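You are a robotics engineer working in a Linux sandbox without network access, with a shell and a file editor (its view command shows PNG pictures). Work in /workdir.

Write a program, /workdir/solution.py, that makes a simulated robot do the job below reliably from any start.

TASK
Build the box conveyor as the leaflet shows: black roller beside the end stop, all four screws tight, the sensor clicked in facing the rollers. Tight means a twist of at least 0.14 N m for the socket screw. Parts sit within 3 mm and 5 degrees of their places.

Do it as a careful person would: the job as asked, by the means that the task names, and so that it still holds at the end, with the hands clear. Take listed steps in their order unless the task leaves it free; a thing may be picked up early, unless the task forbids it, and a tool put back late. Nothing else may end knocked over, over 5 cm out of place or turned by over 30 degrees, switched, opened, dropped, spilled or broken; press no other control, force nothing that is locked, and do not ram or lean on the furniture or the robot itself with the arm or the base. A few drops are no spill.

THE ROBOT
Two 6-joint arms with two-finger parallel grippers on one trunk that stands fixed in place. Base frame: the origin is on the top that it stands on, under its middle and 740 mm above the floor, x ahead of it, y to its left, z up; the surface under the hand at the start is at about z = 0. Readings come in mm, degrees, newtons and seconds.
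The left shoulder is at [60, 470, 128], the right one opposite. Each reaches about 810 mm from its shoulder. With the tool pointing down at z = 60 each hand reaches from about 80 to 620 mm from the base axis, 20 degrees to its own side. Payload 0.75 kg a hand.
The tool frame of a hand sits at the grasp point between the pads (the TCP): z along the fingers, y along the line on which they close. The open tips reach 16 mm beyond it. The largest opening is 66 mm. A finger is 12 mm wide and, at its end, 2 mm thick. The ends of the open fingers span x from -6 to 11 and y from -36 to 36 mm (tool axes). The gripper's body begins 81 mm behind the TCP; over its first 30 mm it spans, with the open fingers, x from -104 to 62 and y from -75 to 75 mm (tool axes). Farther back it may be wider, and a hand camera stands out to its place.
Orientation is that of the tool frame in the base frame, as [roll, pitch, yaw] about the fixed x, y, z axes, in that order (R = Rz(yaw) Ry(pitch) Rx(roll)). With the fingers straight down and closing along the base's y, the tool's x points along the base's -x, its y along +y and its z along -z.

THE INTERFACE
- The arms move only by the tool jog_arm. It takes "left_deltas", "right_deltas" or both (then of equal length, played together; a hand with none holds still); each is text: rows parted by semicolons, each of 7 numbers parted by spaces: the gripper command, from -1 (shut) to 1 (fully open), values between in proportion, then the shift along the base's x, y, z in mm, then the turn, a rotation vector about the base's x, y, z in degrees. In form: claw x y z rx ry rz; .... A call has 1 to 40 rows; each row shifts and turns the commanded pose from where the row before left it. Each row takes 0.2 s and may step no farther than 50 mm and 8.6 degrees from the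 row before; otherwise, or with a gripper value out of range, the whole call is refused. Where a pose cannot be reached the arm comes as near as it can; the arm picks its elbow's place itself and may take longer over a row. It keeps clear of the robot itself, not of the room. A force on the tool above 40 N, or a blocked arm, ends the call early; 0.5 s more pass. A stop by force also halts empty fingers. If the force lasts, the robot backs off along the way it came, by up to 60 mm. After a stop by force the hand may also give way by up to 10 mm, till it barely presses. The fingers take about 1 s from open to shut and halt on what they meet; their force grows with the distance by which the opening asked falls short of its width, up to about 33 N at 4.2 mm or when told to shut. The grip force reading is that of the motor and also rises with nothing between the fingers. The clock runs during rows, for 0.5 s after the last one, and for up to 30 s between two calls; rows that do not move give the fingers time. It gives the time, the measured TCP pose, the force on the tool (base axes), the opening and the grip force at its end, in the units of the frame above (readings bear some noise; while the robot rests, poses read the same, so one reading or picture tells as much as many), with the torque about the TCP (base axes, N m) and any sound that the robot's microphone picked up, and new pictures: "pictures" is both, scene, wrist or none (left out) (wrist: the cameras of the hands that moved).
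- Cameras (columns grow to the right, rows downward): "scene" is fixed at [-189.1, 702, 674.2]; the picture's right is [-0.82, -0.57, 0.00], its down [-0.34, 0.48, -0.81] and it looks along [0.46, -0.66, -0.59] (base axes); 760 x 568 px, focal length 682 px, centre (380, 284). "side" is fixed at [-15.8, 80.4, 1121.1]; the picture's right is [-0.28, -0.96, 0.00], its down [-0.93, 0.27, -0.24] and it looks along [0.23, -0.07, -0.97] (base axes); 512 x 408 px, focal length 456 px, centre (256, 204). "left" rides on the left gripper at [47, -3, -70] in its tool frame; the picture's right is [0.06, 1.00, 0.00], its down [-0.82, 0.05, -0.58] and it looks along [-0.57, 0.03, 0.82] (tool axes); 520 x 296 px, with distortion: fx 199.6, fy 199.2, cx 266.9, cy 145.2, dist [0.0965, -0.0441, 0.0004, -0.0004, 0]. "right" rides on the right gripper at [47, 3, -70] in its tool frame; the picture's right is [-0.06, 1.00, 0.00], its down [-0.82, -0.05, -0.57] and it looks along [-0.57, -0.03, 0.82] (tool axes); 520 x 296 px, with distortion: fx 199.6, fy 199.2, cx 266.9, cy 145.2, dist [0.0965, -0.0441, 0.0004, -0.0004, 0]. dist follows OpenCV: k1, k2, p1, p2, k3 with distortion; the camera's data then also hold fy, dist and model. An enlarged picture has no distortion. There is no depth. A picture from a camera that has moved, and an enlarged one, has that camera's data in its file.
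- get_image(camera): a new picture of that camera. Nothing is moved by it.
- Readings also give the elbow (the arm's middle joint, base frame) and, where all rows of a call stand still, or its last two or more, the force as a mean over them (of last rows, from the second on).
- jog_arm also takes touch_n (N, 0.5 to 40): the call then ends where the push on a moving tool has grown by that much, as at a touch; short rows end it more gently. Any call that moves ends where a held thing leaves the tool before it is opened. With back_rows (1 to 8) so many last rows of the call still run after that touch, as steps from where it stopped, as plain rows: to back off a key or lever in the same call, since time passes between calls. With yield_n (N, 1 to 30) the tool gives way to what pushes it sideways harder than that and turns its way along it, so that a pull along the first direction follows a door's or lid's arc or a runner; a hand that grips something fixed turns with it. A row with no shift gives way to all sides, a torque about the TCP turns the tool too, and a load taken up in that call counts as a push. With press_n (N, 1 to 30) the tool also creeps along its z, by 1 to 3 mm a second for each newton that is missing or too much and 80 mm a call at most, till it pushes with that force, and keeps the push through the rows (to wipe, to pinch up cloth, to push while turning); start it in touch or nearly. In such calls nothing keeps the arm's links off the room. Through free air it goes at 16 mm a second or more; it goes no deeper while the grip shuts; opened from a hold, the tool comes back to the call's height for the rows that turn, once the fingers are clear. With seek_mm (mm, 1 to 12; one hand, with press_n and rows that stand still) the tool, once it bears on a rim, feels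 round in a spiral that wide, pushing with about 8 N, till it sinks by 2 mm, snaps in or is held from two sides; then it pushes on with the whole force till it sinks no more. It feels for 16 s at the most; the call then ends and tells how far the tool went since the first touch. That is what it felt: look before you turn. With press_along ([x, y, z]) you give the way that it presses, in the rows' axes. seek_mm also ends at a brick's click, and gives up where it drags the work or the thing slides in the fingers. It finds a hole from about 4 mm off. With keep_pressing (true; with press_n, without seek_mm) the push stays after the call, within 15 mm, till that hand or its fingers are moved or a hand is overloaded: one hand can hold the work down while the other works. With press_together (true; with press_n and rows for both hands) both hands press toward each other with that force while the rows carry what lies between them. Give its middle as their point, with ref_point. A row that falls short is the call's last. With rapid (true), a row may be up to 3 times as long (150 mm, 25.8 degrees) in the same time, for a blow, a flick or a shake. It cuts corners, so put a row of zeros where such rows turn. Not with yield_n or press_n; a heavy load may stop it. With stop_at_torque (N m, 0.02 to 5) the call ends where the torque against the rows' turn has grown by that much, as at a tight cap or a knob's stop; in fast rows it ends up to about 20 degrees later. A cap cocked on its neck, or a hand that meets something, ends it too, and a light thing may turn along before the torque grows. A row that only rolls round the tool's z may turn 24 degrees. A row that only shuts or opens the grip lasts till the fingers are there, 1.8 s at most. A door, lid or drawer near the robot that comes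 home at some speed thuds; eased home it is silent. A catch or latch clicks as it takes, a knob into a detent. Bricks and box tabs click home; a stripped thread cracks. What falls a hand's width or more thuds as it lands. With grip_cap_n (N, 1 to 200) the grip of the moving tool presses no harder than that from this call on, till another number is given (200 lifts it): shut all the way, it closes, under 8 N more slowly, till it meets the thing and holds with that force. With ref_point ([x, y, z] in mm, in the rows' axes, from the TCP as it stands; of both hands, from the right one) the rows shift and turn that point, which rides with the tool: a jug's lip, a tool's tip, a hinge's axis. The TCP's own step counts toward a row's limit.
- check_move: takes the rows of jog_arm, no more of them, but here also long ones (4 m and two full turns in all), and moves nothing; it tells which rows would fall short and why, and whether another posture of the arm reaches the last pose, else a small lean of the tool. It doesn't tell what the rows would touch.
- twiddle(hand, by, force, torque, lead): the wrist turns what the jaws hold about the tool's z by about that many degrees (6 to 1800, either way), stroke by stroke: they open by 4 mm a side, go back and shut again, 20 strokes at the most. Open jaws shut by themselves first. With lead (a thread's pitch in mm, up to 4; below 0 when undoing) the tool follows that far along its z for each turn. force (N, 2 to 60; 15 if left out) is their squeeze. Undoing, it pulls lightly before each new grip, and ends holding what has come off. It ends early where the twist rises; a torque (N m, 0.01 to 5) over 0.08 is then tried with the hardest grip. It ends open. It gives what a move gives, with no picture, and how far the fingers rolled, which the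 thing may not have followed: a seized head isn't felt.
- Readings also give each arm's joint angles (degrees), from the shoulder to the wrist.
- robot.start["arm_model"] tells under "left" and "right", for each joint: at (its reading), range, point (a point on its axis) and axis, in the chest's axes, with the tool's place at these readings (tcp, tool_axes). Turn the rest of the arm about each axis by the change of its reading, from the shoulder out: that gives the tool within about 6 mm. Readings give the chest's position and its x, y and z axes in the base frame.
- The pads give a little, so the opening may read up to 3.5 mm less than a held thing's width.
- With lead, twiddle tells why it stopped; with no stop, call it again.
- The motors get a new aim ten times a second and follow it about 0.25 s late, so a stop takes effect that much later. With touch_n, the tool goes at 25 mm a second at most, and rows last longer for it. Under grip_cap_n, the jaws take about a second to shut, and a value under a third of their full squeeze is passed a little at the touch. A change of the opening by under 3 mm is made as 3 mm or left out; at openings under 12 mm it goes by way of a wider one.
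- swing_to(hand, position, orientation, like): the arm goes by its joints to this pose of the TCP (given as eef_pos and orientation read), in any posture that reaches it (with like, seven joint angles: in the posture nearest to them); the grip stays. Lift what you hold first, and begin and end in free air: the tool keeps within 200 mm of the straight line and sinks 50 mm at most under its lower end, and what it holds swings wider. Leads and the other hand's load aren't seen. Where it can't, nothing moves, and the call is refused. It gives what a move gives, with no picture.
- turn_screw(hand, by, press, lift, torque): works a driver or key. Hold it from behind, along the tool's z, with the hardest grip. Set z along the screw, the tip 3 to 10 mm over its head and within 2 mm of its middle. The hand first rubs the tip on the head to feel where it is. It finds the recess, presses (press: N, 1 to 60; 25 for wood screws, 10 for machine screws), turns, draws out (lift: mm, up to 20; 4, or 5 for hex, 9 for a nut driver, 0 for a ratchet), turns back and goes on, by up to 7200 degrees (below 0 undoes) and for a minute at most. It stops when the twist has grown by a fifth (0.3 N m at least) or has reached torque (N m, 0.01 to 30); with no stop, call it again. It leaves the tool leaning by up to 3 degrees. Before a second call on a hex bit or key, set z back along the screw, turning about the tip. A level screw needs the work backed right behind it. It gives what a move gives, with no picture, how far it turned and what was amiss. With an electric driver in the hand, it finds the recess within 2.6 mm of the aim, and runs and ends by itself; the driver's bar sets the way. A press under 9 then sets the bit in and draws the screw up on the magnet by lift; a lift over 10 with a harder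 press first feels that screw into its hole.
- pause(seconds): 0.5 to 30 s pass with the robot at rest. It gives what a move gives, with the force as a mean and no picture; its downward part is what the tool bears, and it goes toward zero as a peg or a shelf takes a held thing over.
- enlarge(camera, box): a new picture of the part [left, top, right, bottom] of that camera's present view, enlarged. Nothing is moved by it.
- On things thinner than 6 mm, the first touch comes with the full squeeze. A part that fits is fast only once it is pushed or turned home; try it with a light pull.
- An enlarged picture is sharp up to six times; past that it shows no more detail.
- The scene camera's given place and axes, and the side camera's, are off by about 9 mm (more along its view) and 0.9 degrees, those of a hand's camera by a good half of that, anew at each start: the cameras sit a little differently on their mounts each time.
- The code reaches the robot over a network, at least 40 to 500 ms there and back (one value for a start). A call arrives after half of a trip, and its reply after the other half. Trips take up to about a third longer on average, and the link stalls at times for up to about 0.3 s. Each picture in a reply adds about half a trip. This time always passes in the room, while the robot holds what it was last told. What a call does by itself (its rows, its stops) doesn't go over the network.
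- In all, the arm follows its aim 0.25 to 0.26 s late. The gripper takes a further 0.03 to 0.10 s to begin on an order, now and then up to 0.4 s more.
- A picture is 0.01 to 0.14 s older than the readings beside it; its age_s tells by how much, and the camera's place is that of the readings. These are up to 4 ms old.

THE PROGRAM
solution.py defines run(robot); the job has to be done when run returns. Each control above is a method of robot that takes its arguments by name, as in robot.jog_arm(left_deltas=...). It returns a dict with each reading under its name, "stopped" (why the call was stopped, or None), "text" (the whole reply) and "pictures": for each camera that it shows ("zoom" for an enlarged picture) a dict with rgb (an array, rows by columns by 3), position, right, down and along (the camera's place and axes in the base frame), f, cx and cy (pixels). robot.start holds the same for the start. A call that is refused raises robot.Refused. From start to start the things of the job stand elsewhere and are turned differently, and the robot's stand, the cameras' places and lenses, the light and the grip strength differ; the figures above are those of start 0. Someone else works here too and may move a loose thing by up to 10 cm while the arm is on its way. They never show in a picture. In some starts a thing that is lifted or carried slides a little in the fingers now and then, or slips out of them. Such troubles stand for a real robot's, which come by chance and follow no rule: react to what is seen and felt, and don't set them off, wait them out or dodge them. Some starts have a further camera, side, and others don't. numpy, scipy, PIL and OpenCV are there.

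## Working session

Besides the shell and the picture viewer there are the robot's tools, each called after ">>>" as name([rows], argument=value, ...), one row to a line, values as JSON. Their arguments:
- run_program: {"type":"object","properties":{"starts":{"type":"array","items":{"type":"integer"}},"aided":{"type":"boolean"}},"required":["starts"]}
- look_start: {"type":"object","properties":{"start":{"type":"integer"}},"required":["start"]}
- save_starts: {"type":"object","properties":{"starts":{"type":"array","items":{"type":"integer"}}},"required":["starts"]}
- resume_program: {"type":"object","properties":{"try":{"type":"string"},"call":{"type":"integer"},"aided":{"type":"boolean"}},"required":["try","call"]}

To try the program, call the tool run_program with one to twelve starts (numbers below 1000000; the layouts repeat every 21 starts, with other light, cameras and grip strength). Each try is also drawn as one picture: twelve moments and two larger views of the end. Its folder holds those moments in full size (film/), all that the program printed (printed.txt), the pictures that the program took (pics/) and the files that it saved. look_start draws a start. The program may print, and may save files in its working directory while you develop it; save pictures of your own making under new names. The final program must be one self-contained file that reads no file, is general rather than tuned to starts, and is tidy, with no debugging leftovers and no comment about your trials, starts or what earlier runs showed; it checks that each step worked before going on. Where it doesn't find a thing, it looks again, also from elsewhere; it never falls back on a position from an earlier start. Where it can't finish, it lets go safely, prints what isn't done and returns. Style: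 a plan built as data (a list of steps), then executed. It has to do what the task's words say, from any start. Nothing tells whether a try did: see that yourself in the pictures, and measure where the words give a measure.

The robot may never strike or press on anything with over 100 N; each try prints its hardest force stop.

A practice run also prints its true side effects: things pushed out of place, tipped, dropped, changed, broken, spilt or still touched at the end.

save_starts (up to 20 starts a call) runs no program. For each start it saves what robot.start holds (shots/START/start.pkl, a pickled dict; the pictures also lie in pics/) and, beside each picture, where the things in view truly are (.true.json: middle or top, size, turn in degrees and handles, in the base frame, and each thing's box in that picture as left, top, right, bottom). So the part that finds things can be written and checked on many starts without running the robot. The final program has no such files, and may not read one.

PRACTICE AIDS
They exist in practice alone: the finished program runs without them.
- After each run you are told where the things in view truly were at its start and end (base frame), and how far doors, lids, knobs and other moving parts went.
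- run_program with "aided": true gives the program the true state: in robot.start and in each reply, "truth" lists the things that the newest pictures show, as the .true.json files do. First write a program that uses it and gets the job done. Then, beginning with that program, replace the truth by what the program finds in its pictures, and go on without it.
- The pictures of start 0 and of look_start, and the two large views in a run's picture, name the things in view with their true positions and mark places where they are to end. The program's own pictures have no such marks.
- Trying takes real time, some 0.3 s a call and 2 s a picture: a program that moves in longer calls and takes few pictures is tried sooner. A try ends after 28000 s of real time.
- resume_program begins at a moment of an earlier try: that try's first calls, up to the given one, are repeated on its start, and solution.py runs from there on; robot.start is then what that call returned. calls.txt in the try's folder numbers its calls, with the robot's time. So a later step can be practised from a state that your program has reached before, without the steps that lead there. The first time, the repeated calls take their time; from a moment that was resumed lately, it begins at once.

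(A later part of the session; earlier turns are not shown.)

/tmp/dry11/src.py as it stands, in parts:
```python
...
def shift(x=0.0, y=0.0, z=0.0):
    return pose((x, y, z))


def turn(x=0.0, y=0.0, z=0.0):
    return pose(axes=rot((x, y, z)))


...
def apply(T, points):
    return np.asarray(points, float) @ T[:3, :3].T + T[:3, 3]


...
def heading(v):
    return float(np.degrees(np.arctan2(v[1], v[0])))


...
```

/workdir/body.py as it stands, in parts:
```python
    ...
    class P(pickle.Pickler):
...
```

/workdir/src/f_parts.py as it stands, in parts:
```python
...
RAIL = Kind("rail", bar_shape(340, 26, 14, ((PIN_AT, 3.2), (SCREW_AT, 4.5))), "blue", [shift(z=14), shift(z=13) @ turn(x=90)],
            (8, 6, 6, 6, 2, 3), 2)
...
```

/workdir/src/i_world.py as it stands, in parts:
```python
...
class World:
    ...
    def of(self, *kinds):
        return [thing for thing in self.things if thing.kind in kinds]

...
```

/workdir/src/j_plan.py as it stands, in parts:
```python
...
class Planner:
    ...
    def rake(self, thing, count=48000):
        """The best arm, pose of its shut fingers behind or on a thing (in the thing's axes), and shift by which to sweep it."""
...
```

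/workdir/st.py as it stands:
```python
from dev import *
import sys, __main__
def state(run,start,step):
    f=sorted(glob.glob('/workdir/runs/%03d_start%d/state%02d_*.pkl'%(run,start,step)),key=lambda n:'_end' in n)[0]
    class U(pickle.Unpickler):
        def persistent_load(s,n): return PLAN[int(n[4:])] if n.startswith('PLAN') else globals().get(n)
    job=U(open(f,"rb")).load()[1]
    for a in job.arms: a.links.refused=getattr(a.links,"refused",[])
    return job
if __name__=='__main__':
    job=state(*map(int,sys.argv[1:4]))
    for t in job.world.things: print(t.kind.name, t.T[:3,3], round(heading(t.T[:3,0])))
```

```bash
cd /workdir && cat src/j_plan.py
```

```text
# ---------------------------------------------------------------- grasps and routes

BACK_OFF = 45.0
FINGER_ENDS = np.array([(2.4 + i * (5.6 + 0.25 * up), k * (2 + 0.36 * up), 16 - up) for i, k, up in product((-1, 0, 1), (-1, 1), (0, 12))])
TABLE = Shape().box((-500, 1000), (-1000, 1000), (-50, -1.5)).solids


def down(yaw, pitch=0.0):
    """The tool pointing down; a positive pitch lifts the side of its camera."""
    return turn(z=yaw) @ turn(y=180 + pitch)


class Hold:
    """A way to hold a part: the tool's pose in the part's axes, the width gripped, and the opening on the way there."""

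    def __init__(self, T, width, opening, cost):
        self.T, self.width, self.opening, self.cost = T, width, opening, cost


def allow(kind, T, depth, width, cost=0.0):
    """Adds holds that bring a point of the pads, so far from the fingers' ends, to the origin of T."""
    for spare, tight in ((15, 0.0), (8, 2.0)):
        kind.holds.append(Hold(T @ shift(-2.0, 0, depth - 16), width, width + spare, cost + tight))


def list_holds():
    pitches = (-36, -24, -12, 0, 12, 24, 36)
    for kind in ROLLERS:
        kind.turns = [turn(x=roll) @ turn(z=yaw) for roll in range(0, 360, 10) for yaw in (0, 180)]
        for x, pitch in product((-26, -16, -6, 8, 22), pitches):
            hold = shift(x) @ down(0, pitch)
            unseen = apply(inv(hold), (-62, 0, 0))[0] - 42
            allow(kind, hold, 7, 2 * kind.radius, (x / 22) ** 2 + np.clip(unseen, 0, 4))
    for kind in (RAIL, END_STOP):
        kind.turns = [np.eye(4), turn(z=180), turn(x=180), turn(y=180)]
        kind.skews = [turn(x=roll) @ T for roll in (-17, -10, 10, 17) for T in kind.turns]
    for x, z, pitch in product((0, -8, 8, -18, 18, -30, 30), (-2, 0, 2), pitches):
        allow(RAIL, shift(x, 0, z + 5.5 * abs(np.sin(pitch * RAD))) @ down(0, pitch), 0, 26, (x / 5) ** 2 + z + 2)
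    for x, z, pitch in product((0, -12, 12, -28, 28), (6, 10), pitches):
        allow(END_STOP, shift(x, 0, z) @ down(0, pitch), 6, 20, (x / 8) ** 2 + z / 4)
    for pitch, (roll, width) in product((-50, -45, -40, 40, 45, 50), ((0, 20), (90, 32))):  # a fallen one is righted by way of its end
        allow(END_STOP, turn(x=roll) @ shift(38 * np.sign(pitch), 0, 3) @ down(0, pitch), 6, width, 20)
    for yaw, pitch in product((0, 180), range(-180, 180, 10)):
        for z in (0, 6, 12):
            allow(SENSOR, shift(z=z) @ down(yaw + 90, pitch), 6, 24, 3.0 * (10 < pitch < 50))
        allow(SENSOR, shift(0, -1.5, 10) @ down(yaw, pitch), 6, 23, 15)
    SCREW.turns = [turn(z=yaw) for yaw in range(0, 360, 10)]
    for depth, pitch in product((3, 5), (-110, -95, -81, -65, -48, -40, -32, -20, 0, 20, 32, 40, 48, 65, 81, 95, 110)):
        allow(SCREW, shift(z=10) @ down(0, pitch), depth, 13, (5 - depth) / 2 + (pitch > 0) * 2)
    for kind in (SCREW, *ROLLERS):
        kind.skews = [T @ shift(y=y) for y in (-5, 5) for T in kind.turns]
    for lean, yaw, depth in product((81, 90), (0, 180), (2.5, 4)):
        allow(SCREW, turn(x=-lean) @ down(yaw), depth, 27.5, 3)
    for yaw, flip, pitch in product((-62, -35, 35, 62), (0, 180), (-45, -30, 0, 30, 45)):  # a lying screw turns to fingers that come aslant
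        tips = turn(x=-81) @ shift(z=5.2 * abs(np.sin(pitch * RAD)) - 4.5) @ down(yaw + flip, pitch)
        SCREW.holds.append(Hold(tips @ shift(-2.0, 0, -16), 13, 36, 9))
    for x, yaw, pitch in product((-50, -25, 0), (0, 180), pitches):
        allow(HOLDER, shift(x, 0, 9 + 5.5 * abs(np.sin(pitch * RAD))) @ down(yaw, pitch), 0, 36)


def strain(arm, tools):
    """How near the joints come to their limits at these poses; infinite beyond them."""
    q = arm.links.joints(tools) - arm.calibration.offsets()
    margin = np.minimum(q - JOINT_RANGES[:, 0], JOINT_RANGES[:, 1] - q)
    return np.where(margin.min(-1) < 0, np.inf, 3 * (np.clip(1 - margin / 18, 0, 1) ** 2).sum(-1))


def room_for(arm, tools, opening, solids, extra=np.zeros((0, 4)), far=20.0):
    """How far the hand (with extra balls) and the forearm stay from the solids at each of these poses."""
    if len(tools) > 1000:
        return np.hstack([room_for(arm, half, opening, solids, extra, far) for half in np.array_split(tools, 2)])
    balls = np.vstack([hand_balls(opening), extra])
    centres = balls[:, :3] @ np.swapaxes(tools[:, :3, :3], 1, 2) + tools[:, None, :3, 3]
    q = arm.links.joints(tools)
    elbows, wrists = arm.links.elbows(q), tools[:, :3, 3] - arm.links.hand * tools[:, :3, 2]
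    forearm = np.stack([elbows + share * (wrists - elbows) for share in (0, 0.3, 0.6, 0.8)], 1)
    radii, fingers = balls[:, 3] + 3 * (balls[:, 3] > 0), balls[:, 3] == 0
    groups = ((centres[:, fingers], 0.0), (centres[:, ~fingers], radii[~fingers]), (forearm, np.array([72.0, 45, 40, 40])))
    folding = arm.links.fold_room(arm.links.tools(q - arm.calibration.offsets()), opening)
    return np.min([folding] + [clearances(points, radius, solids, far).min(1) for points, radius in groups], 0)


def leaning(tools):
    """A cost for how far the tool leans, and for how far its fingers stand at different heights."""
    tilt, slant = np.degrees(np.arccos(np.clip(-tools[..., 2, 2], -1, 1))), np.degrees(np.arcsin(np.abs(tools[..., 2, 1]).clip(0, 1)))
    return np.where((tilt < 53) & (slant < 32), (tilt / 30) ** 2 + (slant / 12) ** 2, np.inf)


def rate(arm, kind, holds, T, solids, given=0.0, most=900, picking=False):
    """For each hold of a part at T: the cost (added to the given one) of its best turn, and that turn."""
    turns = np.array(kind.turns + kind.skews * picking)
    tools = (T @ turns)[None] @ np.array([hold.T for hold in holds])[:, None]
    cost = leaning(tools) + np.reshape(given, (-1, 1))
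    cost[:, len(kind.turns):] += [[6 if abs(hold.T[1, 1]) > 0.95 else np.inf] for hold in holds]
    chosen = np.nonzero(np.isfinite(cost))
    ways = np.array([tools[chosen], tools[chosen] @ shift(z=-BACK_OFF / 2), tools[chosen] @ shift(z=-BACK_OFF),
                     raised(tools[chosen], BACK_OFF / 2), raised(tools[chosen], BACK_OFF)])
    estimate = cost[chosen] + strain(arm, ways[::2]).max(0)
    best = np.argsort(estimate)[:min(most, np.isfinite(estimate).sum())]
    openings, final = np.array([holds[h].opening for h in chosen[0][best]]), np.full(cost.shape, np.inf)
    for opening in set(openings):
        each = best[openings == opening]
        poses = ways[:, each].reshape(-1, 4, 4)
        room = room_for(arm, poses, opening, solids, far=8.0).reshape(5, -1).min(0)
        room = np.minimum(room, 2 * room_for(arm, ways[0, each], opening, TABLE))
        final[chosen[0][each], chosen[1][each]] = np.where(room > 0.8, estimate[each] + 14 / np.clip(room, 0.8, 8) - 1.75, np.inf)
    return final.min(1), turns[final.argmin(1)]


class Move:
    """A pick: which arm takes which thing how, and where it lays it down if it cannot bring it to its goal."""

    def __init__(self, cost=np.inf, arm=None, thing=None, hold=None, turn=None, spot=None):
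        self.cost, self.arm, self.thing, self.hold, self.turn, self.spot = cost, arm, thing, hold, turn, spot

    def tool(self):
        return self.thing.T @ self.turn @ self.hold.T


class Planner:
    def __init__(self, world, arms):
        self.world, self.arms, self.chance = world, arms, np.random.default_rng(1)
        self.failures = dict.fromkeys(arms, 0)

    def burden(self, thing):
        """A cost for each hold of a thing: high if other parts lean on it, and mixed up if the fingers have missed it before."""
        lifted = np.array([apply(raised(thing.T, dz), thing.kind.spine) for dz in (12, 24)])
        others = [s for other in self.world.things if other is not thing and other.kind in PARTS for s in other.solids()]
        leant_on = clearances(lifted, 0.4 * thing.kind.radius, others).min(initial=1) < 0
        return 25.0 * leant_on + int(thing.misses) * self.chance.uniform(1, 9, len(thing.kind.holds))

    def finals(self, kind, goal, solids):
        """For each arm, the cost of each hold at the goal; one that would merely set the part upright counts as a long detour,
        and one that would merely lay it flat as a longer one."""
        base, tools = np.array([hold.cost for hold in kind.holds]), goal @ np.array([hold.T for hold in kind.holds])
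        detour = base + np.minimum(50 + 3 * leaning(tools), np.where(tools[:, 2, 2] < 0.78, 85, np.inf))
        return {arm: np.minimum(rate(arm, kind, kind.holds, goal, solids, base + 4 * self.failures[arm])[0], detour) for arm in self.arms}

    def first_move(self, things, goal, aside, most=900):
        """The best way to bring one of these things to the goal, or to a spot from which it can get there."""
        kind, best, sources = things[0].kind, Move(), []
        base, finals = np.array([hold.cost for hold in kind.holds]), self.finals(kind, goal, self.world.solids(things))
        for thing, arm in product(things, self.arms):
            costs, turns = rate(arm, kind, kind.holds, thing.T, self.world.solids([thing]), base + self.burden(thing), most, True)
            sources.append((costs, arm, thing, turns))
            total = costs + np.where(finals[arm] - base < 50, finals[arm] - base, np.inf)
            if total.min() < best.cost and not aside:
                best = Move(total.min(), arm, thing, kind.holds[total.argmin()], turns[total.argmin()])
        costs, arm, thing, turns = min(sources, key=lambda source: source[0].min())
        if best.cost > costs.min() + 18 and np.isfinite(costs.min()):
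            cost, h, spot = self.relay(arm, kind, kind.holds, costs, finals, self.world.solids([thing]))
            if cost + 12 < best.cost:
                best = Move(cost, arm, thing, kind.holds[h], turns[h], spot)
        return self.first_move(things, goal, aside, 30000) if best.arm is None and most < 30000 else best

    def free_spots(self, kind, solids):
        """Some poses in which a part would lie on the bare table, each with a cost for how cramped it is there."""
        bare, rests = self.world.bare, kind.rests[:1] if kind is SCREW else kind.rests
        count = int(max(3000, 1000 * len(rests)) + kind.length ** 2 / 5)
        green = cv2.erode((closed(bare.values.astype(np.float32), 2) > 0.6).astype(np.uint8), disc((kind.radius + 8) / bare.cell))
        turned = np.array([turn(z=yaw) @ rest for yaw in range(0, 360, 3) for rest in rests])
        spots = self.chance.choice(turned, count)
        spots[:, :2, 3] = self.chance.uniform((90, -430), (480, 430), (count, 2))
        spines = kind.spine @ np.swapaxes(spots[:, :3, :3], 1, 2) + spots[:, None, :3, 3]
        column, row = np.moveaxis(np.clip(bare.cells(spines), 0, np.array(green.shape[::-1]) - 1), -1, 0)
        on_top = green[row, column].all(1)
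        room = clearances(spines[on_top], kind.radius, solids, 40.0).min(1)
        costs = (40 - room) / 8 + (100 - clearances(spines[on_top], kind.radius, self.world.room, 100.0).min(1)) / 25
        costs += sum(12 * ramp(np.linalg.norm(spots[on_top, :2, 3] - arm.links.shoulder[:2], axis=1), 230, 170) for arm in self.arms)
        return zip(spots[on_top][room > 14], costs[room > 14])

    def relay(self, arm, kind, holds, costs, finals, solids):
        """The best free spot at which this arm can lay a part down so that an arm can take it on to its goal."""
        best, tried = (np.inf, 0, None), 0
        for spot, cramped in self.free_spots(kind, solids):
            first = rate(arm, kind, holds, spot, solids, costs, 10)[0] + cramped
            if first.min() < best[0]:
                second = min(rate(other, kind, kind.holds, spot, solids, finals[other], 10)[0].min() for other in self.arms)
                best, tried = min(best, (first.min() + min(second, 100), first.argmin(), spot), key=lambda b: b[0]), tried + 1
            if tried > (400 if best[0] > 50 else 150):
                break
        return best

    def handiest(self, kind, T, solids):
        """The cost, arm and hold of the easiest way to grip a thing at this pose."""
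        costs = np.array([rate(arm, kind, kind.holds, T, solids)[0] for arm in self.arms])
        a, h = np.unravel_index(costs.argmin(), costs.shape)
        return costs.min(), self.arms[a], kind.holds[h]

    def way_aside(self, holder, thing):
        """The shift of the screw holder that frees a thing best, or None if the holder is not in the way."""
        others = self.world.solids([thing, holder])
        rim = apply(holder.T, np.array(list(product(np.linspace(-98, 98, 15), (-34, 0, 34), [3]))))
        options = [(self.handiest(thing.kind, thing.T, others + holder.solids())[0] - 8, None)]
        for sweep in [shift(*rot(angle * Z)[0] * 36) for angle in range(0, 360, 30)]:
            if clearances(apply(sweep, rim)[None], 0.0, others + thing.solids()).min() > 8:
                options.append((self.handiest(thing.kind, thing.T, others + HOLDER.bulk.placed(sweep @ holder.T))[0], sweep))
        return min(options, key=lambda option: option[0])[1]

    def rake(self, thing, count=48000):
        """The best arm, pose of its shut fingers behind or on a thing (in the thing's axes), and shift by which to sweep it."""
        kind, solids, options = thing.kind, self.world.solids([thing]), []
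        spine = apply(thing.T, kind.spine)
        point = spine[-1] if kind is SCREW else np.r_[spine.mean(0)[:2], spine[:, 2].max()]
        high = [solid for solid in solids if solid[1][:, 2].max() > point[2]]
        least, most = (0, 15, 0, 4, -90, 0, 128, -30), (360, 35, 85, 4 + kind.radius, 90, 360, 232, 30)
        angle, length, behind, berth, along, *angles = self.chance.uniform(least, most, (count, 8)).T
        way, tools = np.c_[np.cos(angle * RAD), np.sin(angle * RAD), 0 * angle], np.tile(np.eye(4), (count, 1, 1))
        tools[:, :3, :3] = Rotation.from_euler("ZYX", np.transpose(angles), degrees=True).as_matrix()
        tools[:, :3, 3] = point + np.outer(np.cos(behind * RAD), kind.radius * Z) - ((kind.radius + berth) * np.sin(behind * RAD))[:, None] * way
        tools[:, :3, 3] += np.outer(along * (kind is RAIL), thing.T[:3, 0])
        tools = tools @ shift(-2.4, 0, -16)
        ends = tools.copy()
        ends[:, :3, 3] += length[:, None] * way
        now, *free = [clearances(spine + (k * length[:, None] * way)[:, None], kind.radius, high).min(1) for k in (0, 0.5, 1.3)]
        merit = free[1] / 2 + (length - berth) / 4 + 5 * np.abs((tools[:, :3, 0] * way).sum(1)) - leaning(tools) / 2
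        merit += -behind if kind is RAIL else behind / 3  # a rail on its edge is tipped over by dragging its top
        merit -= 60 * np.abs(way @ thing.T[:3, 0]) * (kind.length > 60)
        fingers = FINGER_ENDS @ np.swapaxes(tools[:, :3, :3], 1, 2) + tools[:, None, :3, 3]
        above = np.concatenate([fingers + dz * Z for dz in (4, 10, 16)], 1)
        possible = (np.min(free, 0) > np.minimum(now, -2)) & (clearances(above, 0.0, thing.solids()).min(1) > 2)
        for arm in self.arms:
            cost, room = np.where(possible, -merit, np.inf), np.full(count, 12.0)
            for poses in (tools, ends, raised(tools, BACK_OFF), raised(ends, BACK_OFF)):
                left = np.flatnonzero(np.isfinite(cost) & (room > 1))
                cost[left] += strain(arm, poses[left]) / 4
                left = left[np.isfinite(cost[left])]
                room[left] = np.minimum(room[left], room_for(arm, poses[left], 0.0, high, far=12.0))
            cost = np.where(room > 1, cost + 20 / np.maximum(room, 1), np.inf)
            for k in np.argsort(cost)[:min(8, np.isfinite(cost).sum())]:
                sweep = ends[k] @ inv(tools[k])
                options.append((cost[k] + min(self.handiest(kind, sweep @ thing.T, solids)[0], 45) / 2, arm, inv(thing.T) @ tools[k], sweep))
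        if not options:
            raise Trouble(f"no hand can get at the {kind.name}")
        return min(options, key=lambda option: option[0])[1:]

    def route(self, arm, goal):
        """Joint angles of the lowest path to the goal that keeps the arm and its load clear."""
        start, solids, options = arm.tool, self.world.solids() + TABLE, []
        limits = JOINT_RANGES.T + arm.calibration.offsets()
        load = np.c_[apply(inv(arm.hold.T), arm.part.spine), np.full(len(arm.part.spine), arm.part.radius)] if arm.part else np.zeros((0, 4))
        for height, share in product((0, 120, 165, 215, 270), (0, 0.5, 1)):
            ups = [arm.links.drawn_in(raised(T, max(height - T[2, 3], 0)), 0) if height > T[2, 3] else T for T in (start, goal)]
            q = arm.links.joints(np.array([start, ups[0]] + [arm.links.drawn_in(T, share) for T in ups if share] + [ups[1], goal]))
            q[1:-1] = np.clip(q[1:-1], np.minimum(limits[0], q[[0, -1]].min(0)), np.maximum(limits[1], q[[0, -1]].max(0)))
            tools = arm.links.tools(np.vstack([np.linspace(a, b, 2 + int(np.abs(b - a).max() / 2.5)) for a, b in zip(q, q[1:])]))
            room = room_for(arm, tools, arm.gap, solids, load, 30.0)
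            need = np.minimum(*(room[k] + 0.3 * np.linalg.norm(tools[:, :3, 3] - tools[k, :3, 3], axis=1) for k in (0, -1))).clip(None, 22)
            options.append(((room - need).min(), arm.links.tools(q)))
            if options[-1][0] > -1:
                break
        return [arm.joints_for(T) for T in max(options, key=lambda option: option[0])[1][1:]]


list_holds()
```

```bash
cd /workdir && sed -n 1,290p src/k_job.py
```

```text
# ---------------------------------------------------------------- the job

# Places for looking, given for the left hand: x, y, z, yaw and pitch.
SURVEY = [(330, 130, 235, 0, 0), (370, 130, 215, 70, -10), (350, 130, 215, -80, 10), (200, 130, 215, -80, 0), (220, 130, 215, 0, 20),
          (200, 150, 215, 80, 0), (300, 400, 215, 80, 0), (300, 400, 215, 0, 20), (300, 400, 215, -80, 0), (390, 400, 215, 0, 0)]
PARKING, RESTING = (300, 410, 225, 0, 0), (440, 440, 225, 0, 0)
FINGER_BOX, PIXELS_PER_MM = (150, 70, 400, 200), 3.5
IN_HAND_COVER = spread(3, 0.5, 2, 1.0, 4, 1.0)
SLIP_COVER = spread(4, 0.6, 4, 1.5, 9, 1.5)
PADS = np.array(list(product((-2, 2, 6), [0], (4, 8, 12, 15))), float)
NOTHING_TO_FIT = (ValueError, IndexError, cv2.error)  # what a fit raises if a picture offers it nothing
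TIGHT, HEAD = 0.14, 11.7  # the twist asked of a screw, and the opening that the fingers read on its head


def station(arm, x, y, z, yaw, pitch):
    return shift(x, arm.sign * y, z) @ down(arm.sign * yaw, pitch)


class Job:
    def __init__(self, robot):
        self.robot, self.sounds, belief = robot, [], Belief()
        self.arms = [Arm(robot, side, belief, self.sounds) for side in ("left", "right")]
        self.world = World(belief, self.arms)
        self.planner = Planner(self.world, self.arms)
        self.last_seen, self.lost, self.hunts, self.holder_moved = np.array([300.0, 0.0, 0.0]), False, 0, False

    # ---- moving and looking

    def travel(self, arm, goal, *beyond):
        """Takes a hand to a goal, if it can also go on from there through the poses beyond."""
        for other in self.arms:
            if other is not arm:
                self.park(other)
        route = self.planner.route(arm, goal)
        arm.check(route + [arm.joints_for(T) for T in beyond])
        arm.follow(route)

    def park(self, arm, place=PARKING):
        goal = station(arm, *place)
        if np.linalg.norm(gap_to(arm.tool, goal)[:3]) > 40:
            arm.follow(self.planner.route(arm, goal))

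    def pictures(self, arm, *focus):
        """A wide view, and a close one of each set of points."""
        views = [arm.eye.view(arm.picture(), arm.gap)]
        for points in focus:
            pixels = np.clip(views[0].project(points), 0, views[0].size)
            half = np.maximum(np.ptp(pixels, axis=0) / 2 + 14, (52, 36))
            middle = np.clip((pixels.min(0) + pixels.max(0)) / 2 + (5, -2), half, views[0].size - half)
            if half[0] < 170 and half[1] < 140:
                f = PIXELS_PER_MM * np.linalg.norm(np.mean(points, 0) - views[0].T[:3, 3])
                views.append(arm.eye.view(shrunk(arm.picture(np.r_[middle - half, middle + half]), f), arm.gap))
        return views

    def outlooks(self, arm):
        """Poses for looking about; for a second look they differ a little."""
        sway = np.array([20, 20, 0, 0, 0, 8]) * (self.hunts > 0)
        return [moved(station(arm, *place), self.planner.chance.uniform(-sway, sway)) for place in SURVEY]

    def survey(self):
        """Calibrates both hands on the frame and finds all things."""
        world, views = self.world, []
        for arm in self.arms:
            arm.open(WIDEST)
            pictures = []
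            for goal in self.outlooks(arm):
                self.travel(arm, goal)
                pictures += [arm.picture()] if pictures else [arm.picture(FINGER_BOX), arm.picture()]
            arm.eye.tune(pictures[:5], arm.gap)
            own = [arm.eye.view(picture, arm.gap) for picture in pictures[1:]]
            if not any(world.find_frame([own[k] for k in order]) for order in ((2, 0, 4), (4, 3, 0), (3, 2, 1))):
                self.hunts += 1
                raise Trouble("the frame is not in sight")
            for k in (4, 3, 0, 1, 5, 7, 8, 9, 6):
                world.observe([own[k]], world.frame)
            views += own
        world.find_room([view.eye.correct(view) for view in views])
        world.find_all(views)
        for kind in PARTS:
            if world.missing(kind):
                self.hunt(kind)

    def hunt(self, kind):
        """Looks for missing parts from other places, first from near where something was last seen."""
        world, views, self.lost, self.hunts = self.world, [], False, self.hunts + 1
        for arm in sorted(self.arms, key=lambda a: -a.sign * self.last_seen[1]):
            arm.open(WIDEST)
            for goal in sorted(self.outlooks(arm), key=lambda T: np.linalg.norm(T[:2, 3] - self.last_seen[:2])):
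                self.travel(arm, goal)
                views += self.pictures(arm)
                world.tie(views[-1])
                if len(views) > 1:
                    world.search(views, kind, 0.77 if len(views) < 6 else 0.72, FLOORS[:1 if len(views) % 4 else 3])
                if not world.missing(kind):
                    return
        world.search(views, kind, 0.64, FLOORS)
        if kind in (SENSOR, END_STOP) and world.missing(kind):
            for _, T in sorted(world.leads(views, kind, FLOORS), key=lambda lead: -lead[0])[:1]:
                world.add(kind, T)

    def look_at(self, arm, thing):
        """Pictures of a thing from where the hand is; they also renew the frame's pose if they show it."""
        views, frame = self.pictures(arm, np.vstack([corners for _, corners in thing.solids()])), self.world.frame
        if sighted(views[0], apply(raised(frame.T, WALL_TOP), frame.kind.spine), []).mean() > 0.3:
            self.world.observe(views[:1], frame)
        return views

    def approach(self, thing):
        """Brings a hand to where it has a good view of a thing, from another side each time; gives that arm."""
        solids, blockers, options = self.world.solids(), self.world.blockers([thing]), []
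        for arm, yaw, pitch, far in product(self.arms, range(-180, 180, 15), (-25, 0, 25), (0, 1)):
            T = shift(*thing.T[:3, 3]) @ down(yaw, pitch) @ shift(z=-65 - 35 * far - thing.kind.radius)
            eye = (T @ arm.eye.mount)[:3, 3]
            covered = hidden(eye, apply(thing.T, thing.kind.spine), blockers).mean() + (thing.kind is SENSOR) * ramp(facing(thing.T, eye), 0.6, 0.3)
            cost = strain(arm, T) + 100 / max(room_for(arm, T[None], WIDEST, solids)[0], 0.1) + 20 * covered + 10 * far
            options.append((cost + abs(pitch - 25 * (thing.kind is SENSOR)) / 8 + self.planner.chance.uniform(0, 8), arm, T))
        _, arm, T = min(options, key=lambda option: option[0])
        arm.open(WIDEST)
        self.travel(arm, T)
        return arm

    def sight(self, arm, thing):
        """Measures a loose thing from close by; if it is not there, looks for it round about."""
        world, views = self.world, self.look_at(arm, thing)
        if not world.confirm(views, thing):
            world.refuted.append(thing.T[:3, 3])
            world.remove(thing)
            world.search(views, thing.kind, 0.74, FLOORS)
            self.last_seen, self.lost = thing.T[:3, 3], True
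            raise Trouble(f"the {thing.kind.name} is not where it was")

    def loaded(self):
        """The arm that holds a part, if any."""
        return next((arm for arm in self.arms if arm.part), None)

    def goal_of(self, kind):
        """Where the next part of a kind belongs."""
        return self.world.frame.T @ next(step.seat for step in PLAN if step.kind is kind and step not in self.world.seated)

    def has_slipped(self, arm):
        """Whether the part has left the fingers; if so, it may have dropped into its seat, or else has to be looked for."""
        if not arm.part or -5.5 < arm.gap - arm.hold.width < 4:
            return False
        if np.linalg.norm(gap_to(arm.load(), self.goal_of(arm.part))[:3]) < 50:
            self.world.add(arm.part, self.goal_of(arm.part))
        self.last_seen, self.lost, arm.part = arm.tool[:3, 3], True, None
        return True

    def check_grip(self, arm):
        if self.has_slipped(arm):
            raise Trouble("the part is not in the fingers")

    def measure(self, arm, *focus):
        """Measures where the frame is and how the part sits in the fingers, allowing for a slip; tells whether it made the part out."""
        self.check_grip(arm)
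        kind, to_part, taken = arm.part, adjoint(arm.hold.T @ shift(z=12)), arm.tool @ inv(arm.taken)
        views, blockers = self.pictures(arm, *focus), self.world.blockers()
        fit = kept = refine(kind, views, taken, to_part @ IN_HAND_COVER @ to_part.T, blockers, arm.load())
        if fit.share < (0.6 if kind in ROLLERS else 0.72):
            slips = [taken @ twist(to_part @ (x, 0, z, 0, pitch, 0)) for x, z, pitch in product((0, -8, 8), (0, 5, -7), (0, -15, 15))]
            fits = [refine(kind, views, T, to_part @ SLIP_COVER @ to_part.T, blockers) for T in slips]
            pinched = [f for f in fits if f.good and clearances(apply(arm.tool, PADS)[None], 0.0, kind.shape.placed(f.T)).min() < 0]
            fit = max([kept] + pinched, key=lambda f: f.score + 0.08 * kept.count * (f is kept))
        if fit.good:
            sight = unit(fit.T[:3, 3] - views[0].T[:3, 3])
            doubt = 0.5 * (kind.length < 60) * sight @ (taken[:3, 3] - fit.T[:3, 3])  # the size of a small part says little of its distance
            arm.hold = Hold(inv(shift(*doubt * sight) @ fit.T) @ arm.tool, arm.hold.width, arm.hold.opening, 0.0)
            arm.taken = arm.taken if fit is kept else arm.hold.T
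        self.world.observe(views, self.world.frame, blockers=kind.shape.placed(arm.load()))
        return fit.good

    # ---- picking and laying down

    def pick(self, move):
        """Takes a thing up, unless it turns out to lie elsewhere than was planned for."""
        arm, thing = move.arm, move.thing
        planned = move.tool()
        thing.misses += 0.5
        arm.open(move.hold.opening)
        self.travel(arm, planned @ shift(z=-BACK_OFF), planned, raised(planned, BACK_OFF))
        for distance in (BACK_OFF / 2, 8):
            self.sight(arm, thing)
            change = gap_to(planned, move.tool())
            if np.linalg.norm(change[:3]) > 7 or np.linalg.norm(change[3:]) > 9:
                return
            arm.slide(move.tool() @ shift(z=-distance))
        thing.misses += 0.5
        tolerance = 1.2 if thing.kind.length < 60 else 2.4
        if arm.settle(move.tool() @ shift(z=-8), tolerance, 3) < 3 + tolerance:
            arm.slide(move.tool())
            if arm.settle(move.tool(), tolerance, 1) < 7:
                arm.open(0)
        makeshift = thing.kind is SCREW and move.spot is not None and 3 < arm.gap < 30  # any grip will do to lay it down elsewhere
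        width = max(arm.gap + 1, 7) if makeshift else move.hold.width
        if not -5.5 < arm.gap - width < 4:
            arm.open(move.hold.opening)
            arm.slide(arm.tool @ shift(z=-BACK_OFF))
            raise Trouble(f"the fingers missed the {thing.kind.name}")
        slip = untwist(inv(move.tool()) @ arm.tool) * (1, 0, 1, 0, 1, 0)
        arm.part, arm.hold = thing.kind, Hold(move.hold.T @ twist(slip), width, move.hold.opening, 0.0)
        arm.taken, arm.origin, arm.spot, arm.misses = arm.hold.T, arm.load(), move.spot, 0
        self.world.remove(thing)
        self.lift(arm)

    def lift(self, arm):
        """Lifts the part that has been gripped; one that lies under the rim of the trunk's foot is drawn out first."""
        nearest = min(apply(arm.load(), arm.part.spine) * (1, 1, 0), key=np.linalg.norm)
        under = TRUNK_RIM + arm.part.radius + 5 - np.linalg.norm(nearest)
        if under > 0:
            arm.slide(shift(*under * unit(nearest) + 2 * Z) @ arm.tool, pace=4, free=False)
        arm.slide(raised(arm.tool, BACK_OFF), pace=10)
        self.check_grip(arm)

    def rake(self, thing):
        """Sweeps a thing a little way with the shut fingers, so that it is easier to get hold of."""
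        arm, hold, sweep = self.planner.rake(thing)
        start, thing.misses = thing.T @ hold, 1
        arm.open(0)
        self.travel(arm, raised(start, BACK_OFF), start, sweep @ start)
        arm.settle(raised(start, 15), 1.0, 4)
        arm.slide(raised(start, -4), pace=4, free=False)
        arm.slide(raised(sweep @ start, -4), pace=4, free=False)
        arm.slide(raised(sweep @ start, BACK_OFF))
        self.world.put(thing, shift(*sweep[:3, 3] / 2) @ thing.T)
        self.sight(self.approach(thing), thing)

    def make_way(self, thing):
        """Draws the screw holder a little aside, once only, if it keeps the hands from a thing; tells whether it did."""
        holder = next(iter(self.world.of(HOLDER)), None)
        sweep = self.planner.way_aside(holder, thing) if holder and not self.holder_moved else None
        if sweep is None:
            return False
        cost, arm, hold = self.planner.handiest(HOLDER, holder.T, self.world.solids())
        if not np.isfinite(cost):
            return False
        arm.open(hold.opening)
        self.travel(arm, holder.T @ hold.T @ shift(z=-BACK_OFF), holder.T @ hold.T, sweep @ holder.T @ hold.T)
        self.world.observe(self.pictures(arm), holder)
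        arm.settle(holder.T @ hold.T @ shift(z=-15), 1.2, 3)
        arm.slide(holder.T @ hold.T)
        arm.open(0)
        if abs(arm.gap - hold.width) > 5:
            raise Trouble("the fingers missed the screw holder")
        self.holder_moved, thing.misses = True, 0
        arm.slide(sweep @ arm.tool, pace=4, free=False)
        self.world.put(holder, sweep @ holder.T)
        arm.open(hold.opening)
        arm.slide(arm.tool @ shift(z=-BACK_OFF))
        self.world.observe(self.pictures(arm), holder)
        return True

    def fetch(self, things, aside=False):
        """Takes up one of the things; one that offers no good hold is looked at closely, and then swept into the open."""
        move = self.planner.first_move(things, self.goal_of(things[0].kind), aside)
        thing = move.thing or min(things, key=lambda each: each.misses)
        stubborn = thing.misses >= (2 if move.arm else 1) and self.world.lies_loose(thing)
        if move.arm and not stubborn and (thing.confirmed or thing.kind is not SENSOR):
            return self.pick(move)
        self.sight(self.approach(thing), thing)
        if not stubborn:
            thing.misses += move.arm is None
        elif not self.make_way(thing):
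            self.rake(thing)

    def let_go(self, arm):
        """Opens the fingers and backs off; gives the thing that was held."""
        thing = self.world.add(arm.part, arm.load())
        arm.part = None
        arm.open(arm.hold.opening)
        arm.slide(arm.tool @ shift(z=-BACK_OFF / 2))
        arm.slide(arm.tool @ shift(z=-BACK_OFF / 2))
        return thing

    def landing(self, arm, T):
        """How the held part is best turned to come down at T, or None if it cannot."""
        costs, turns = rate(arm, arm.part, [arm.hold], T, self.world.solids())
        return turns[0] if np.isfinite(costs[0]) else None

    def lay_down(self, arm):
        """Lays the part on a free spot of the table from which it can be taken to its seat, or else back where it was."""
        kind, solids = arm.part, self.world.solids()
        self.measure(arm, apply(arm.load(), kind.spine))
        turned = None if arm.spot is None else self.landing(arm, raised(arm.spot, 3))
        if turned is None:
            finals = self.planner.finals(kind, self.goal_of(kind), solids)
            arm.spot = self.planner.relay(arm, kind, [arm.hold], np.zeros(1), finals, solids)[2]
            turned = None if arm.spot is None else self.landing(arm, arm.spot)
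        spot = arm.origin if turned is None else raised(arm.spot @ turned, -kind.lowest(arm.spot @ turned))
        self.travel(arm, raised(spot, BACK_OFF) @ arm.hold.T)
        self.measure(arm, apply(arm.load(), kind.spine))
```

```bash
cd /workdir && sed -n 290,541p src/k_job.py; cat head.py tail.py fin.sh mk.sh
```

```text
        self.measure(arm, apply(arm.load(), kind.spine))
        arm.slide(raised(spot, 8) @ arm.hold.T)
        arm.slide(raised(spot, -3) @ arm.hold.T, pace=4, free=False)
        arm.relax()
        self.sight(arm, self.let_go(arm))

    # ---- fitting parts

    def accept(self, arm, thing, step):
        """Looks whether a thing is home in the seat of a step, and if so counts it to the frame."""
        home = self.world.is_home(self.look_at(arm, thing), thing, step.seat)
        if home:
            self.world.build_in(thing, step)
        return home

    def insert(self, arm, step, turned):
        """Brings the held part into its seat; tells whether it is there when the hand has let go."""
        kind, world = arm.part, self.world

        def aim(height, x=0.0, y=0.0):
            return raised(world.frame.T @ shift(x, y) @ step.seat, height) @ turned @ arm.hold.T

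        def height():
            return (arm.load()[:3, 3] - (world.frame.T @ step.seat)[:3, 3])[2]

        def measure():
            return self.measure(arm, *[apply(world.frame.T @ step.seat, ends) for ends in kind.ends])

        arm.misses += 1
        self.travel(arm, aim(kind.above + 22))
        measure()
        arm.slide(aim(kind.above + 4))
        measure()
        arm.settle(aim(kind.above + 3), 0.8, 2)
        arm.slide(aim(kind.entry + 2), pace=6, free=False)
        probe, inside = kind.entry - 7, kind.entry - 4
        arm.slide(aim(probe), pace=4, free=False)
        for radius in (2.0, 3.5):
            if height() > inside:
                circle = [aim(probe, radius * np.cos(a), radius * np.sin(a)) for a in np.radians(np.arange(0, 406, 45))]
                arm.follow([arm.joints_for(T) for T in circle + [aim(probe)]], free=False)
        for _ in range(2):
            if height() < inside:
                arm.slide(aim(-4), pace=4, free=False)
                seen = measure()
                astray = np.abs(apply(arm.load(), kind.spine) - apply(world.frame.T @ step.seat @ turned, kind.spine))[:, :2].max()
                if height() < kind.play and (kind is not SCREW or (seen and astray < 3)):
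                    return self.accept(arm, self.let_go(arm), step)
        self.planner.failures[arm] += 1
        arm.slide(aim(kind.above + 10))
        return False

    def seat(self, step):
        """One move towards seating a part; tells whether it is seated."""
        kind, world = step.kind, self.world
        goal, arm = world.frame.T @ step.seat, self.loaded()
        if arm:
            turned = self.landing(arm, goal) if arm.spot is None and arm.misses < 3 else None
            return self.lay_down(arm) if turned is None else self.insert(arm, step, turned)
        if world.missing(kind) and (self.lost or not world.of(kind)):
            self.hunt(kind)
        if not world.of(kind):
            raise Trouble(f"no {kind.name} is in sight")
        astray = [thing for thing in world.of(kind) if np.linalg.norm(thing.T[:3, 3] - goal[:3, 3]) < 30]
        for thing in astray[:1]:
            for _ in range(2):
                arm = self.approach(thing)
                if self.accept(arm, thing, step):
                    return True
            self.sight(arm, thing)
        return self.fetch(astray or world.of(kind))

    def reach_down(self, place, over, opening, yaws, pitches=(0,), roll=None):
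        """Brings the handier arm over a place on the frame; gives it, and its pose with the fingers' ends there."""
        options, solids = [], self.world.solids([self.world.frame])
        for arm, yaw, pitch in product(self.arms, yaws, pitches):
            T = shift(*place[:3, 3]) @ down(yaw, pitch) @ shift(z=-16)
            tools = np.array([self.world.frame.T @ raised(T, dz) for dz in (0, over)])
            cost = strain(arm, tools).mean() + 30 / max(room_for(arm, tools, opening, solids).min(), 0.1) + abs(pitch) / 4
            cost += self.planner.failures[arm] * self.planner.chance.uniform(0, 4)
            options.append((cost + (0 if roll is None else abs(arm.links.joints(tools[0])[5] - roll) / 10), arm, T))
        _, arm, T = min(options, key=lambda option: option[0])
        self.planner.failures[arm] += 1
        arm.open(opening)
        self.travel(arm, raised(self.world.frame.T @ T, over))
        return arm, T

    def gauge(self, arm, step):
        """How far the head of a screw that has been set stands over the rail."""
        frame, halfway = self.world.frame, raised(step.seat, 4)
        views = self.pictures(arm, np.vstack([corners for _, corners in SCREW.shape.placed(frame.T @ halfway)]))
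        self.world.observe(views, frame)
        cover, blockers = spread(0.7, 0.7, 4, 2, 2, 0.01), self.world.blockers()
        fits = [refine(SCREW, views, frame.T @ halfway, cover, blockers, frame.T @ raised(step.seat, z)) for z in np.linspace(0, 8, 4)]
        fit = max(fits, key=lambda f: f.score)
        if not fit.good:
            self.world.take_out(step.after)
            raise Trouble("the screw cannot be made out in its hole")
        return (inv(frame.T @ step.seat) @ fit.T)[2, 3]

    def tighten(self, step):
        """Turns a screw in with the fingers; tells whether its head is down and has three times taken more than the twist asked."""
        frame = self.world.frame
        arm, T = self.reach_down(step.seat @ shift(z=6), 25, 21, range(-180, 180, 10), roll=-145)
        self.gauge(arm, step)
        arm.settle(raised(frame.T @ T, 12), 0.7, 3)
        arm.slide(raised(frame.T @ T, -3), pace=4, free=False)
        rail, sinking, proofs = arm.reading[2, 3], 1.0, 0
        arm.slide(raised(arm.tool, 16))
        for _ in range(18):
            out = self.gauge(arm, step)
            if out < 1.3 and proofs >= 3:
                return True
            height, aside, turns = (1.8, 2.5, [12] * 24) if out < 1.3 else (out + 1.0, 1.5, [145] * 2)
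            goal = frame.T @ T @ shift(-aside)
            goal = raised(goal, rail + height + sinking - arm.calibration.reading_for(goal)[2, 3])
            arm.settle(raised(goal, 6), 0.7, 3)
            arm.slide(goal, pace=4, free=False)
            arm.relax()
            arm.open(0)
            sinking += 0.6 * (rail + height - arm.reading[2, 3])
            roll = arm.q[5]
            twists = self.stroke(arm, turns) if abs(arm.gap - HEAD) < 2 else []
            proofs += sum(felt > TIGHT + 0.04 for felt in twists) >= 2 and arm.reading[2, 3] > rail + 0.3
            arm.open(21)
            arm.slide(raised(arm.tool, 14))
            arm.roll(roll - arm.q[5])
        return False

    def stroke(self, arm, turns):
        """Rolls the gripping hand till the fingers slip round the head, or off it; gives the twists felt."""
        twists = []
        try:
            for degrees in turns:
                if arm.gap > HEAD - 2 and sum(felt > TIGHT + 0.04 for felt in twists) < 3:
                    twists.append(arm.roll(degrees))
        except Trouble:
            if arm.gap > HEAD - 2:
                raise
        return twists

    def snapped(self):
        """Whether the sensor has been heard to snap in, and not to pop out since."""
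        return [sound for sound in self.sounds if sound in ("snap", "pop")][-1:] == ["snap"]

    def click(self, step):
        """Grips the sensor low down and pushes it straight into its socket, harder and harder; tells whether it is fast."""
        if self.snapped():
            return True
        frame = self.world.frame
        arm, T = self.reach_down(step.seat @ shift(z=-3), BACK_OFF, 52, (90, -90), (0, 4, -4, 8, -8, 14, -14, 20, -20))
        self.world.observe(self.pictures(arm), frame)
        arm.slide(raised(frame.T @ T, 25))
        self.world.observe(self.pictures(arm), frame)
        goal = frame.T @ T @ shift(-2.0)
        arm.settle(raised(goal, 8), 0.7, 3)
        arm.slide(goal, pace=4)
        arm.relax()
        try:
            arm.open(0)
            if abs(arm.gap - 23) > 2:
                self.world.take_out(step.after)
                raise Trouble("the sensor does not stand in its socket")
            q = arm.q
            for force in (5, 9, 13, 17, 22):
                if not self.snapped():
                    arm.push(q, force)
            arm.relax()
        finally:
            arm.open(52)
        arm.slide(raised(goal, BACK_OFF))
        return self.snapped()

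    def clear_frame(self, step):
        """One move towards taking out what lies in the frame; tells whether it is empty."""
        if self.loaded():
            return self.lay_down(self.loaded())
        for kind in [kind for kind in PARTS if self.lost and self.world.missing(kind)]:
            self.hunt(kind)
        for thing in self.world.of(*PARTS):
            points = apply(inv(self.world.frame.T) @ thing.T, thing.kind.spine)
            if ((np.abs(points[:, 0] - 10) < 180) & (np.abs(points[:, 1]) < 70)).any():
                return self.fetch([thing], aside=True)
        return True

    def find_things(self, step):
        self.survey()
        return True

    def rest(self, step):
        for arm in self.arms:
            self.park(arm, RESTING)
        return True

    def recover(self):
        """After trouble: finds out what the hands still hold, and gets them clear."""
        for arm in self.arms:
            with suppress(Trouble, self.robot.Refused):
                if arm.part:
                    arm.open(0)
                    if self.has_slipped(arm):
                        arm.open(arm.hold.opening)
                elif arm.opening == 0:
                    arm.open(arm.gap + 15)
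                if arm.tool[2, 3] < 110:
                    arm.slide(arm.links.drawn_in(raised(arm.tool, BACK_OFF), 0))

    def do(self, step):
        """Works at a step till it is done, or till it has been tried too often."""
        self.planner.failures, self.hunts = dict.fromkeys(self.arms, 0), 0
        for _ in range(40):
            try:
                if self.hunts > 6 or (step.after and step.after not in self.world.seated and not self.do(step.after)):
                    break
                if step.action(self, step):
                    return True
            except (Trouble, self.robot.Refused, *NOTHING_TO_FIT) as trouble:
                print(f"{step.name}: {trouble}")
                self.recover()
        return False

    def put_away(self, step):
        """One move towards empty hands; tells whether they are empty."""
        arm = self.loaded()
        return self.lay_down(arm) if arm else True


class Step:
    """What to do, with which kind of part, where that belongs on the frame, and which step must have seated it."""

    def __init__(self, name, action, kind=None, seat=None, after=None):
        self.name, self.action, self.kind, self.seat, self.after = name, action, kind, seat, after


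def set_and_fasten(name, kind, seat, verb, action, depth):
    first = Step(f"set {name}", Job.seat, kind, raised(seat, depth))
    return first, Step(f"{verb} {name}", action, seat=seat, after=first)


HOLES = [shift(x, y, WALL_TOP + 8) for y in (RAIL_LINE, -RAIL_LINE) for x in (SCREW_AT, -SCREW_AT)]
PLAN = [
    Step("find the parts", Job.find_things),
    Step("clear the frame", Job.clear_frame),
    *[Step(f"seat steel roller {k + 1}", Job.seat, STEEL_ROLLER, shift(x, 0, 40) @ turn(z=90)) for k, x in enumerate(SLOTS[-2::-1])],
    Step("seat the black roller", Job.seat, BLACK_ROLLER, shift(SLOTS[-1], 0, 40) @ turn(z=90)),
    *[Step(f"seat rail {k + 1}", Job.seat, RAIL, shift(0, y, WALL_TOP + 7)) for k, y in enumerate((RAIL_LINE, -RAIL_LINE))],
    *[step for k, hole in enumerate(HOLES) for step in set_and_fasten(f"screw {k + 1}", SCREW, hole, "tighten", Job.tighten, 5)],
    Step("seat the end stop", Job.seat, END_STOP, shift(END_WALL, 0, END_WALL_TOP + 16) @ turn(z=90)),
    *set_and_fasten("the sensor", SENSOR, shift(*SOCKET, 66), "click in", Job.click, 1),
    Step("take the hands away", Job.rest),
]
GIVING_UP = [Step("put down what is held", Job.put_away), PLAN[-1]]
"""Builds the box conveyor: finds the parts with the hand cameras, then works through PLAN and checks every step."""
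import re
from contextlib import suppress
from itertools import product

import cv2
import numpy as np
from scipy.linalg import block_diag
from scipy.spatial.transform import Rotation

RAD = np.pi / 180
X, Y, Z = np.eye(3)


def run(robot):
    job = Job(robot)
    for k, step in enumerate(PLAN):
        if not job.do(step):
            for last in GIVING_UP:
                job.do(last)
            print("Not done:", ", ".join(left.name for left in PLAN[k:]))
            return
    print("The conveyor is built.")
#!/bin/bash
cd /workdir
(cat head.py; for f in src/*.py; do cat $f; echo; echo; done; cat tail.py) > solution.py; python3 -m py_compile solution.py && wc -l solution.py && md5sum solution.py
#!/bin/bash
# mk.sh [RUN START STEP [STOP [extra.py]]] : resume from the saved state before STEP;  mk.sh - - - STOP
cd /workdir
R=""; if [ -n "$1" ] && [ "$1" != "-" ]; then R=$(ls /workdir/runs/$(printf '%03d' $1)_start$2/state$(printf '%02d' $3)_*.pkl | awk '{print (index($0,"_end")>0), $0}' | sort | cut -d" " -f2 | head -1); echo $R; fi
(cat head.py; for f in src/*.py; do cat $f; echo; echo; done; cat rec.py; sed "s#RESUMEPATH#$R#; s#STOPAT#${4:-99}#; s#SKIPLIST#$SKIP#" body.py; [ -n "$5" ] && cat $5) > solution.py; python3 -m py_compile solution.py
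```

```bash
cd /workdir && cat > p10.py <<'E'
from st import *
import time
job=state(52,128,9) if glob.glob('/workdir/runs/052_start128/state09*') else state(42,63,1)
w=job.world; P=job.planner
rails=w.of(RAIL)
print([ (r.T[:3,3].round(), round(heading(r.T[:3,0]))) for r in rails])
s=rails[0]
for pos,yaw in (((56,-14),90),((60,10),80),((150,-300),30),((420,-400),0),((300,330),60)):
  for r in range(len(RAIL.rests)):
    s.T=shift(*pos)@turn(z=yaw)@RAIL.rests[r]
    t0=time.time()
    try:
        a,hold,sweep=P.rake(s); T=s.T@hold
        print(pos,r,yaw,'z %.0f'%s.T[2,3],'tip',(apply(T,(2.4,0,16))-(*pos,0)).round(),'tilt %.0f'%np.degrees(np.arccos(-T[2,2])),'way',sweep[:2,3].round(),'%.1fs'%(time.time()-t0))
    except Trouble as e: print(pos,r,e)
E
PYTHONPATH=. python3 p10.py
```

```text
Traceback (most recent call last):
  File "/workdir/p10.py", line 1, in <module>
    from st import *
  File "/workdir/st.py", line 1, in <module>
    from dev import *
  File "/workdir/dev.py", line 1, in <module>
    import glob,pickle,numpy as np,cv2,time
ModuleNotFoundError: No module named 'cv2'
```

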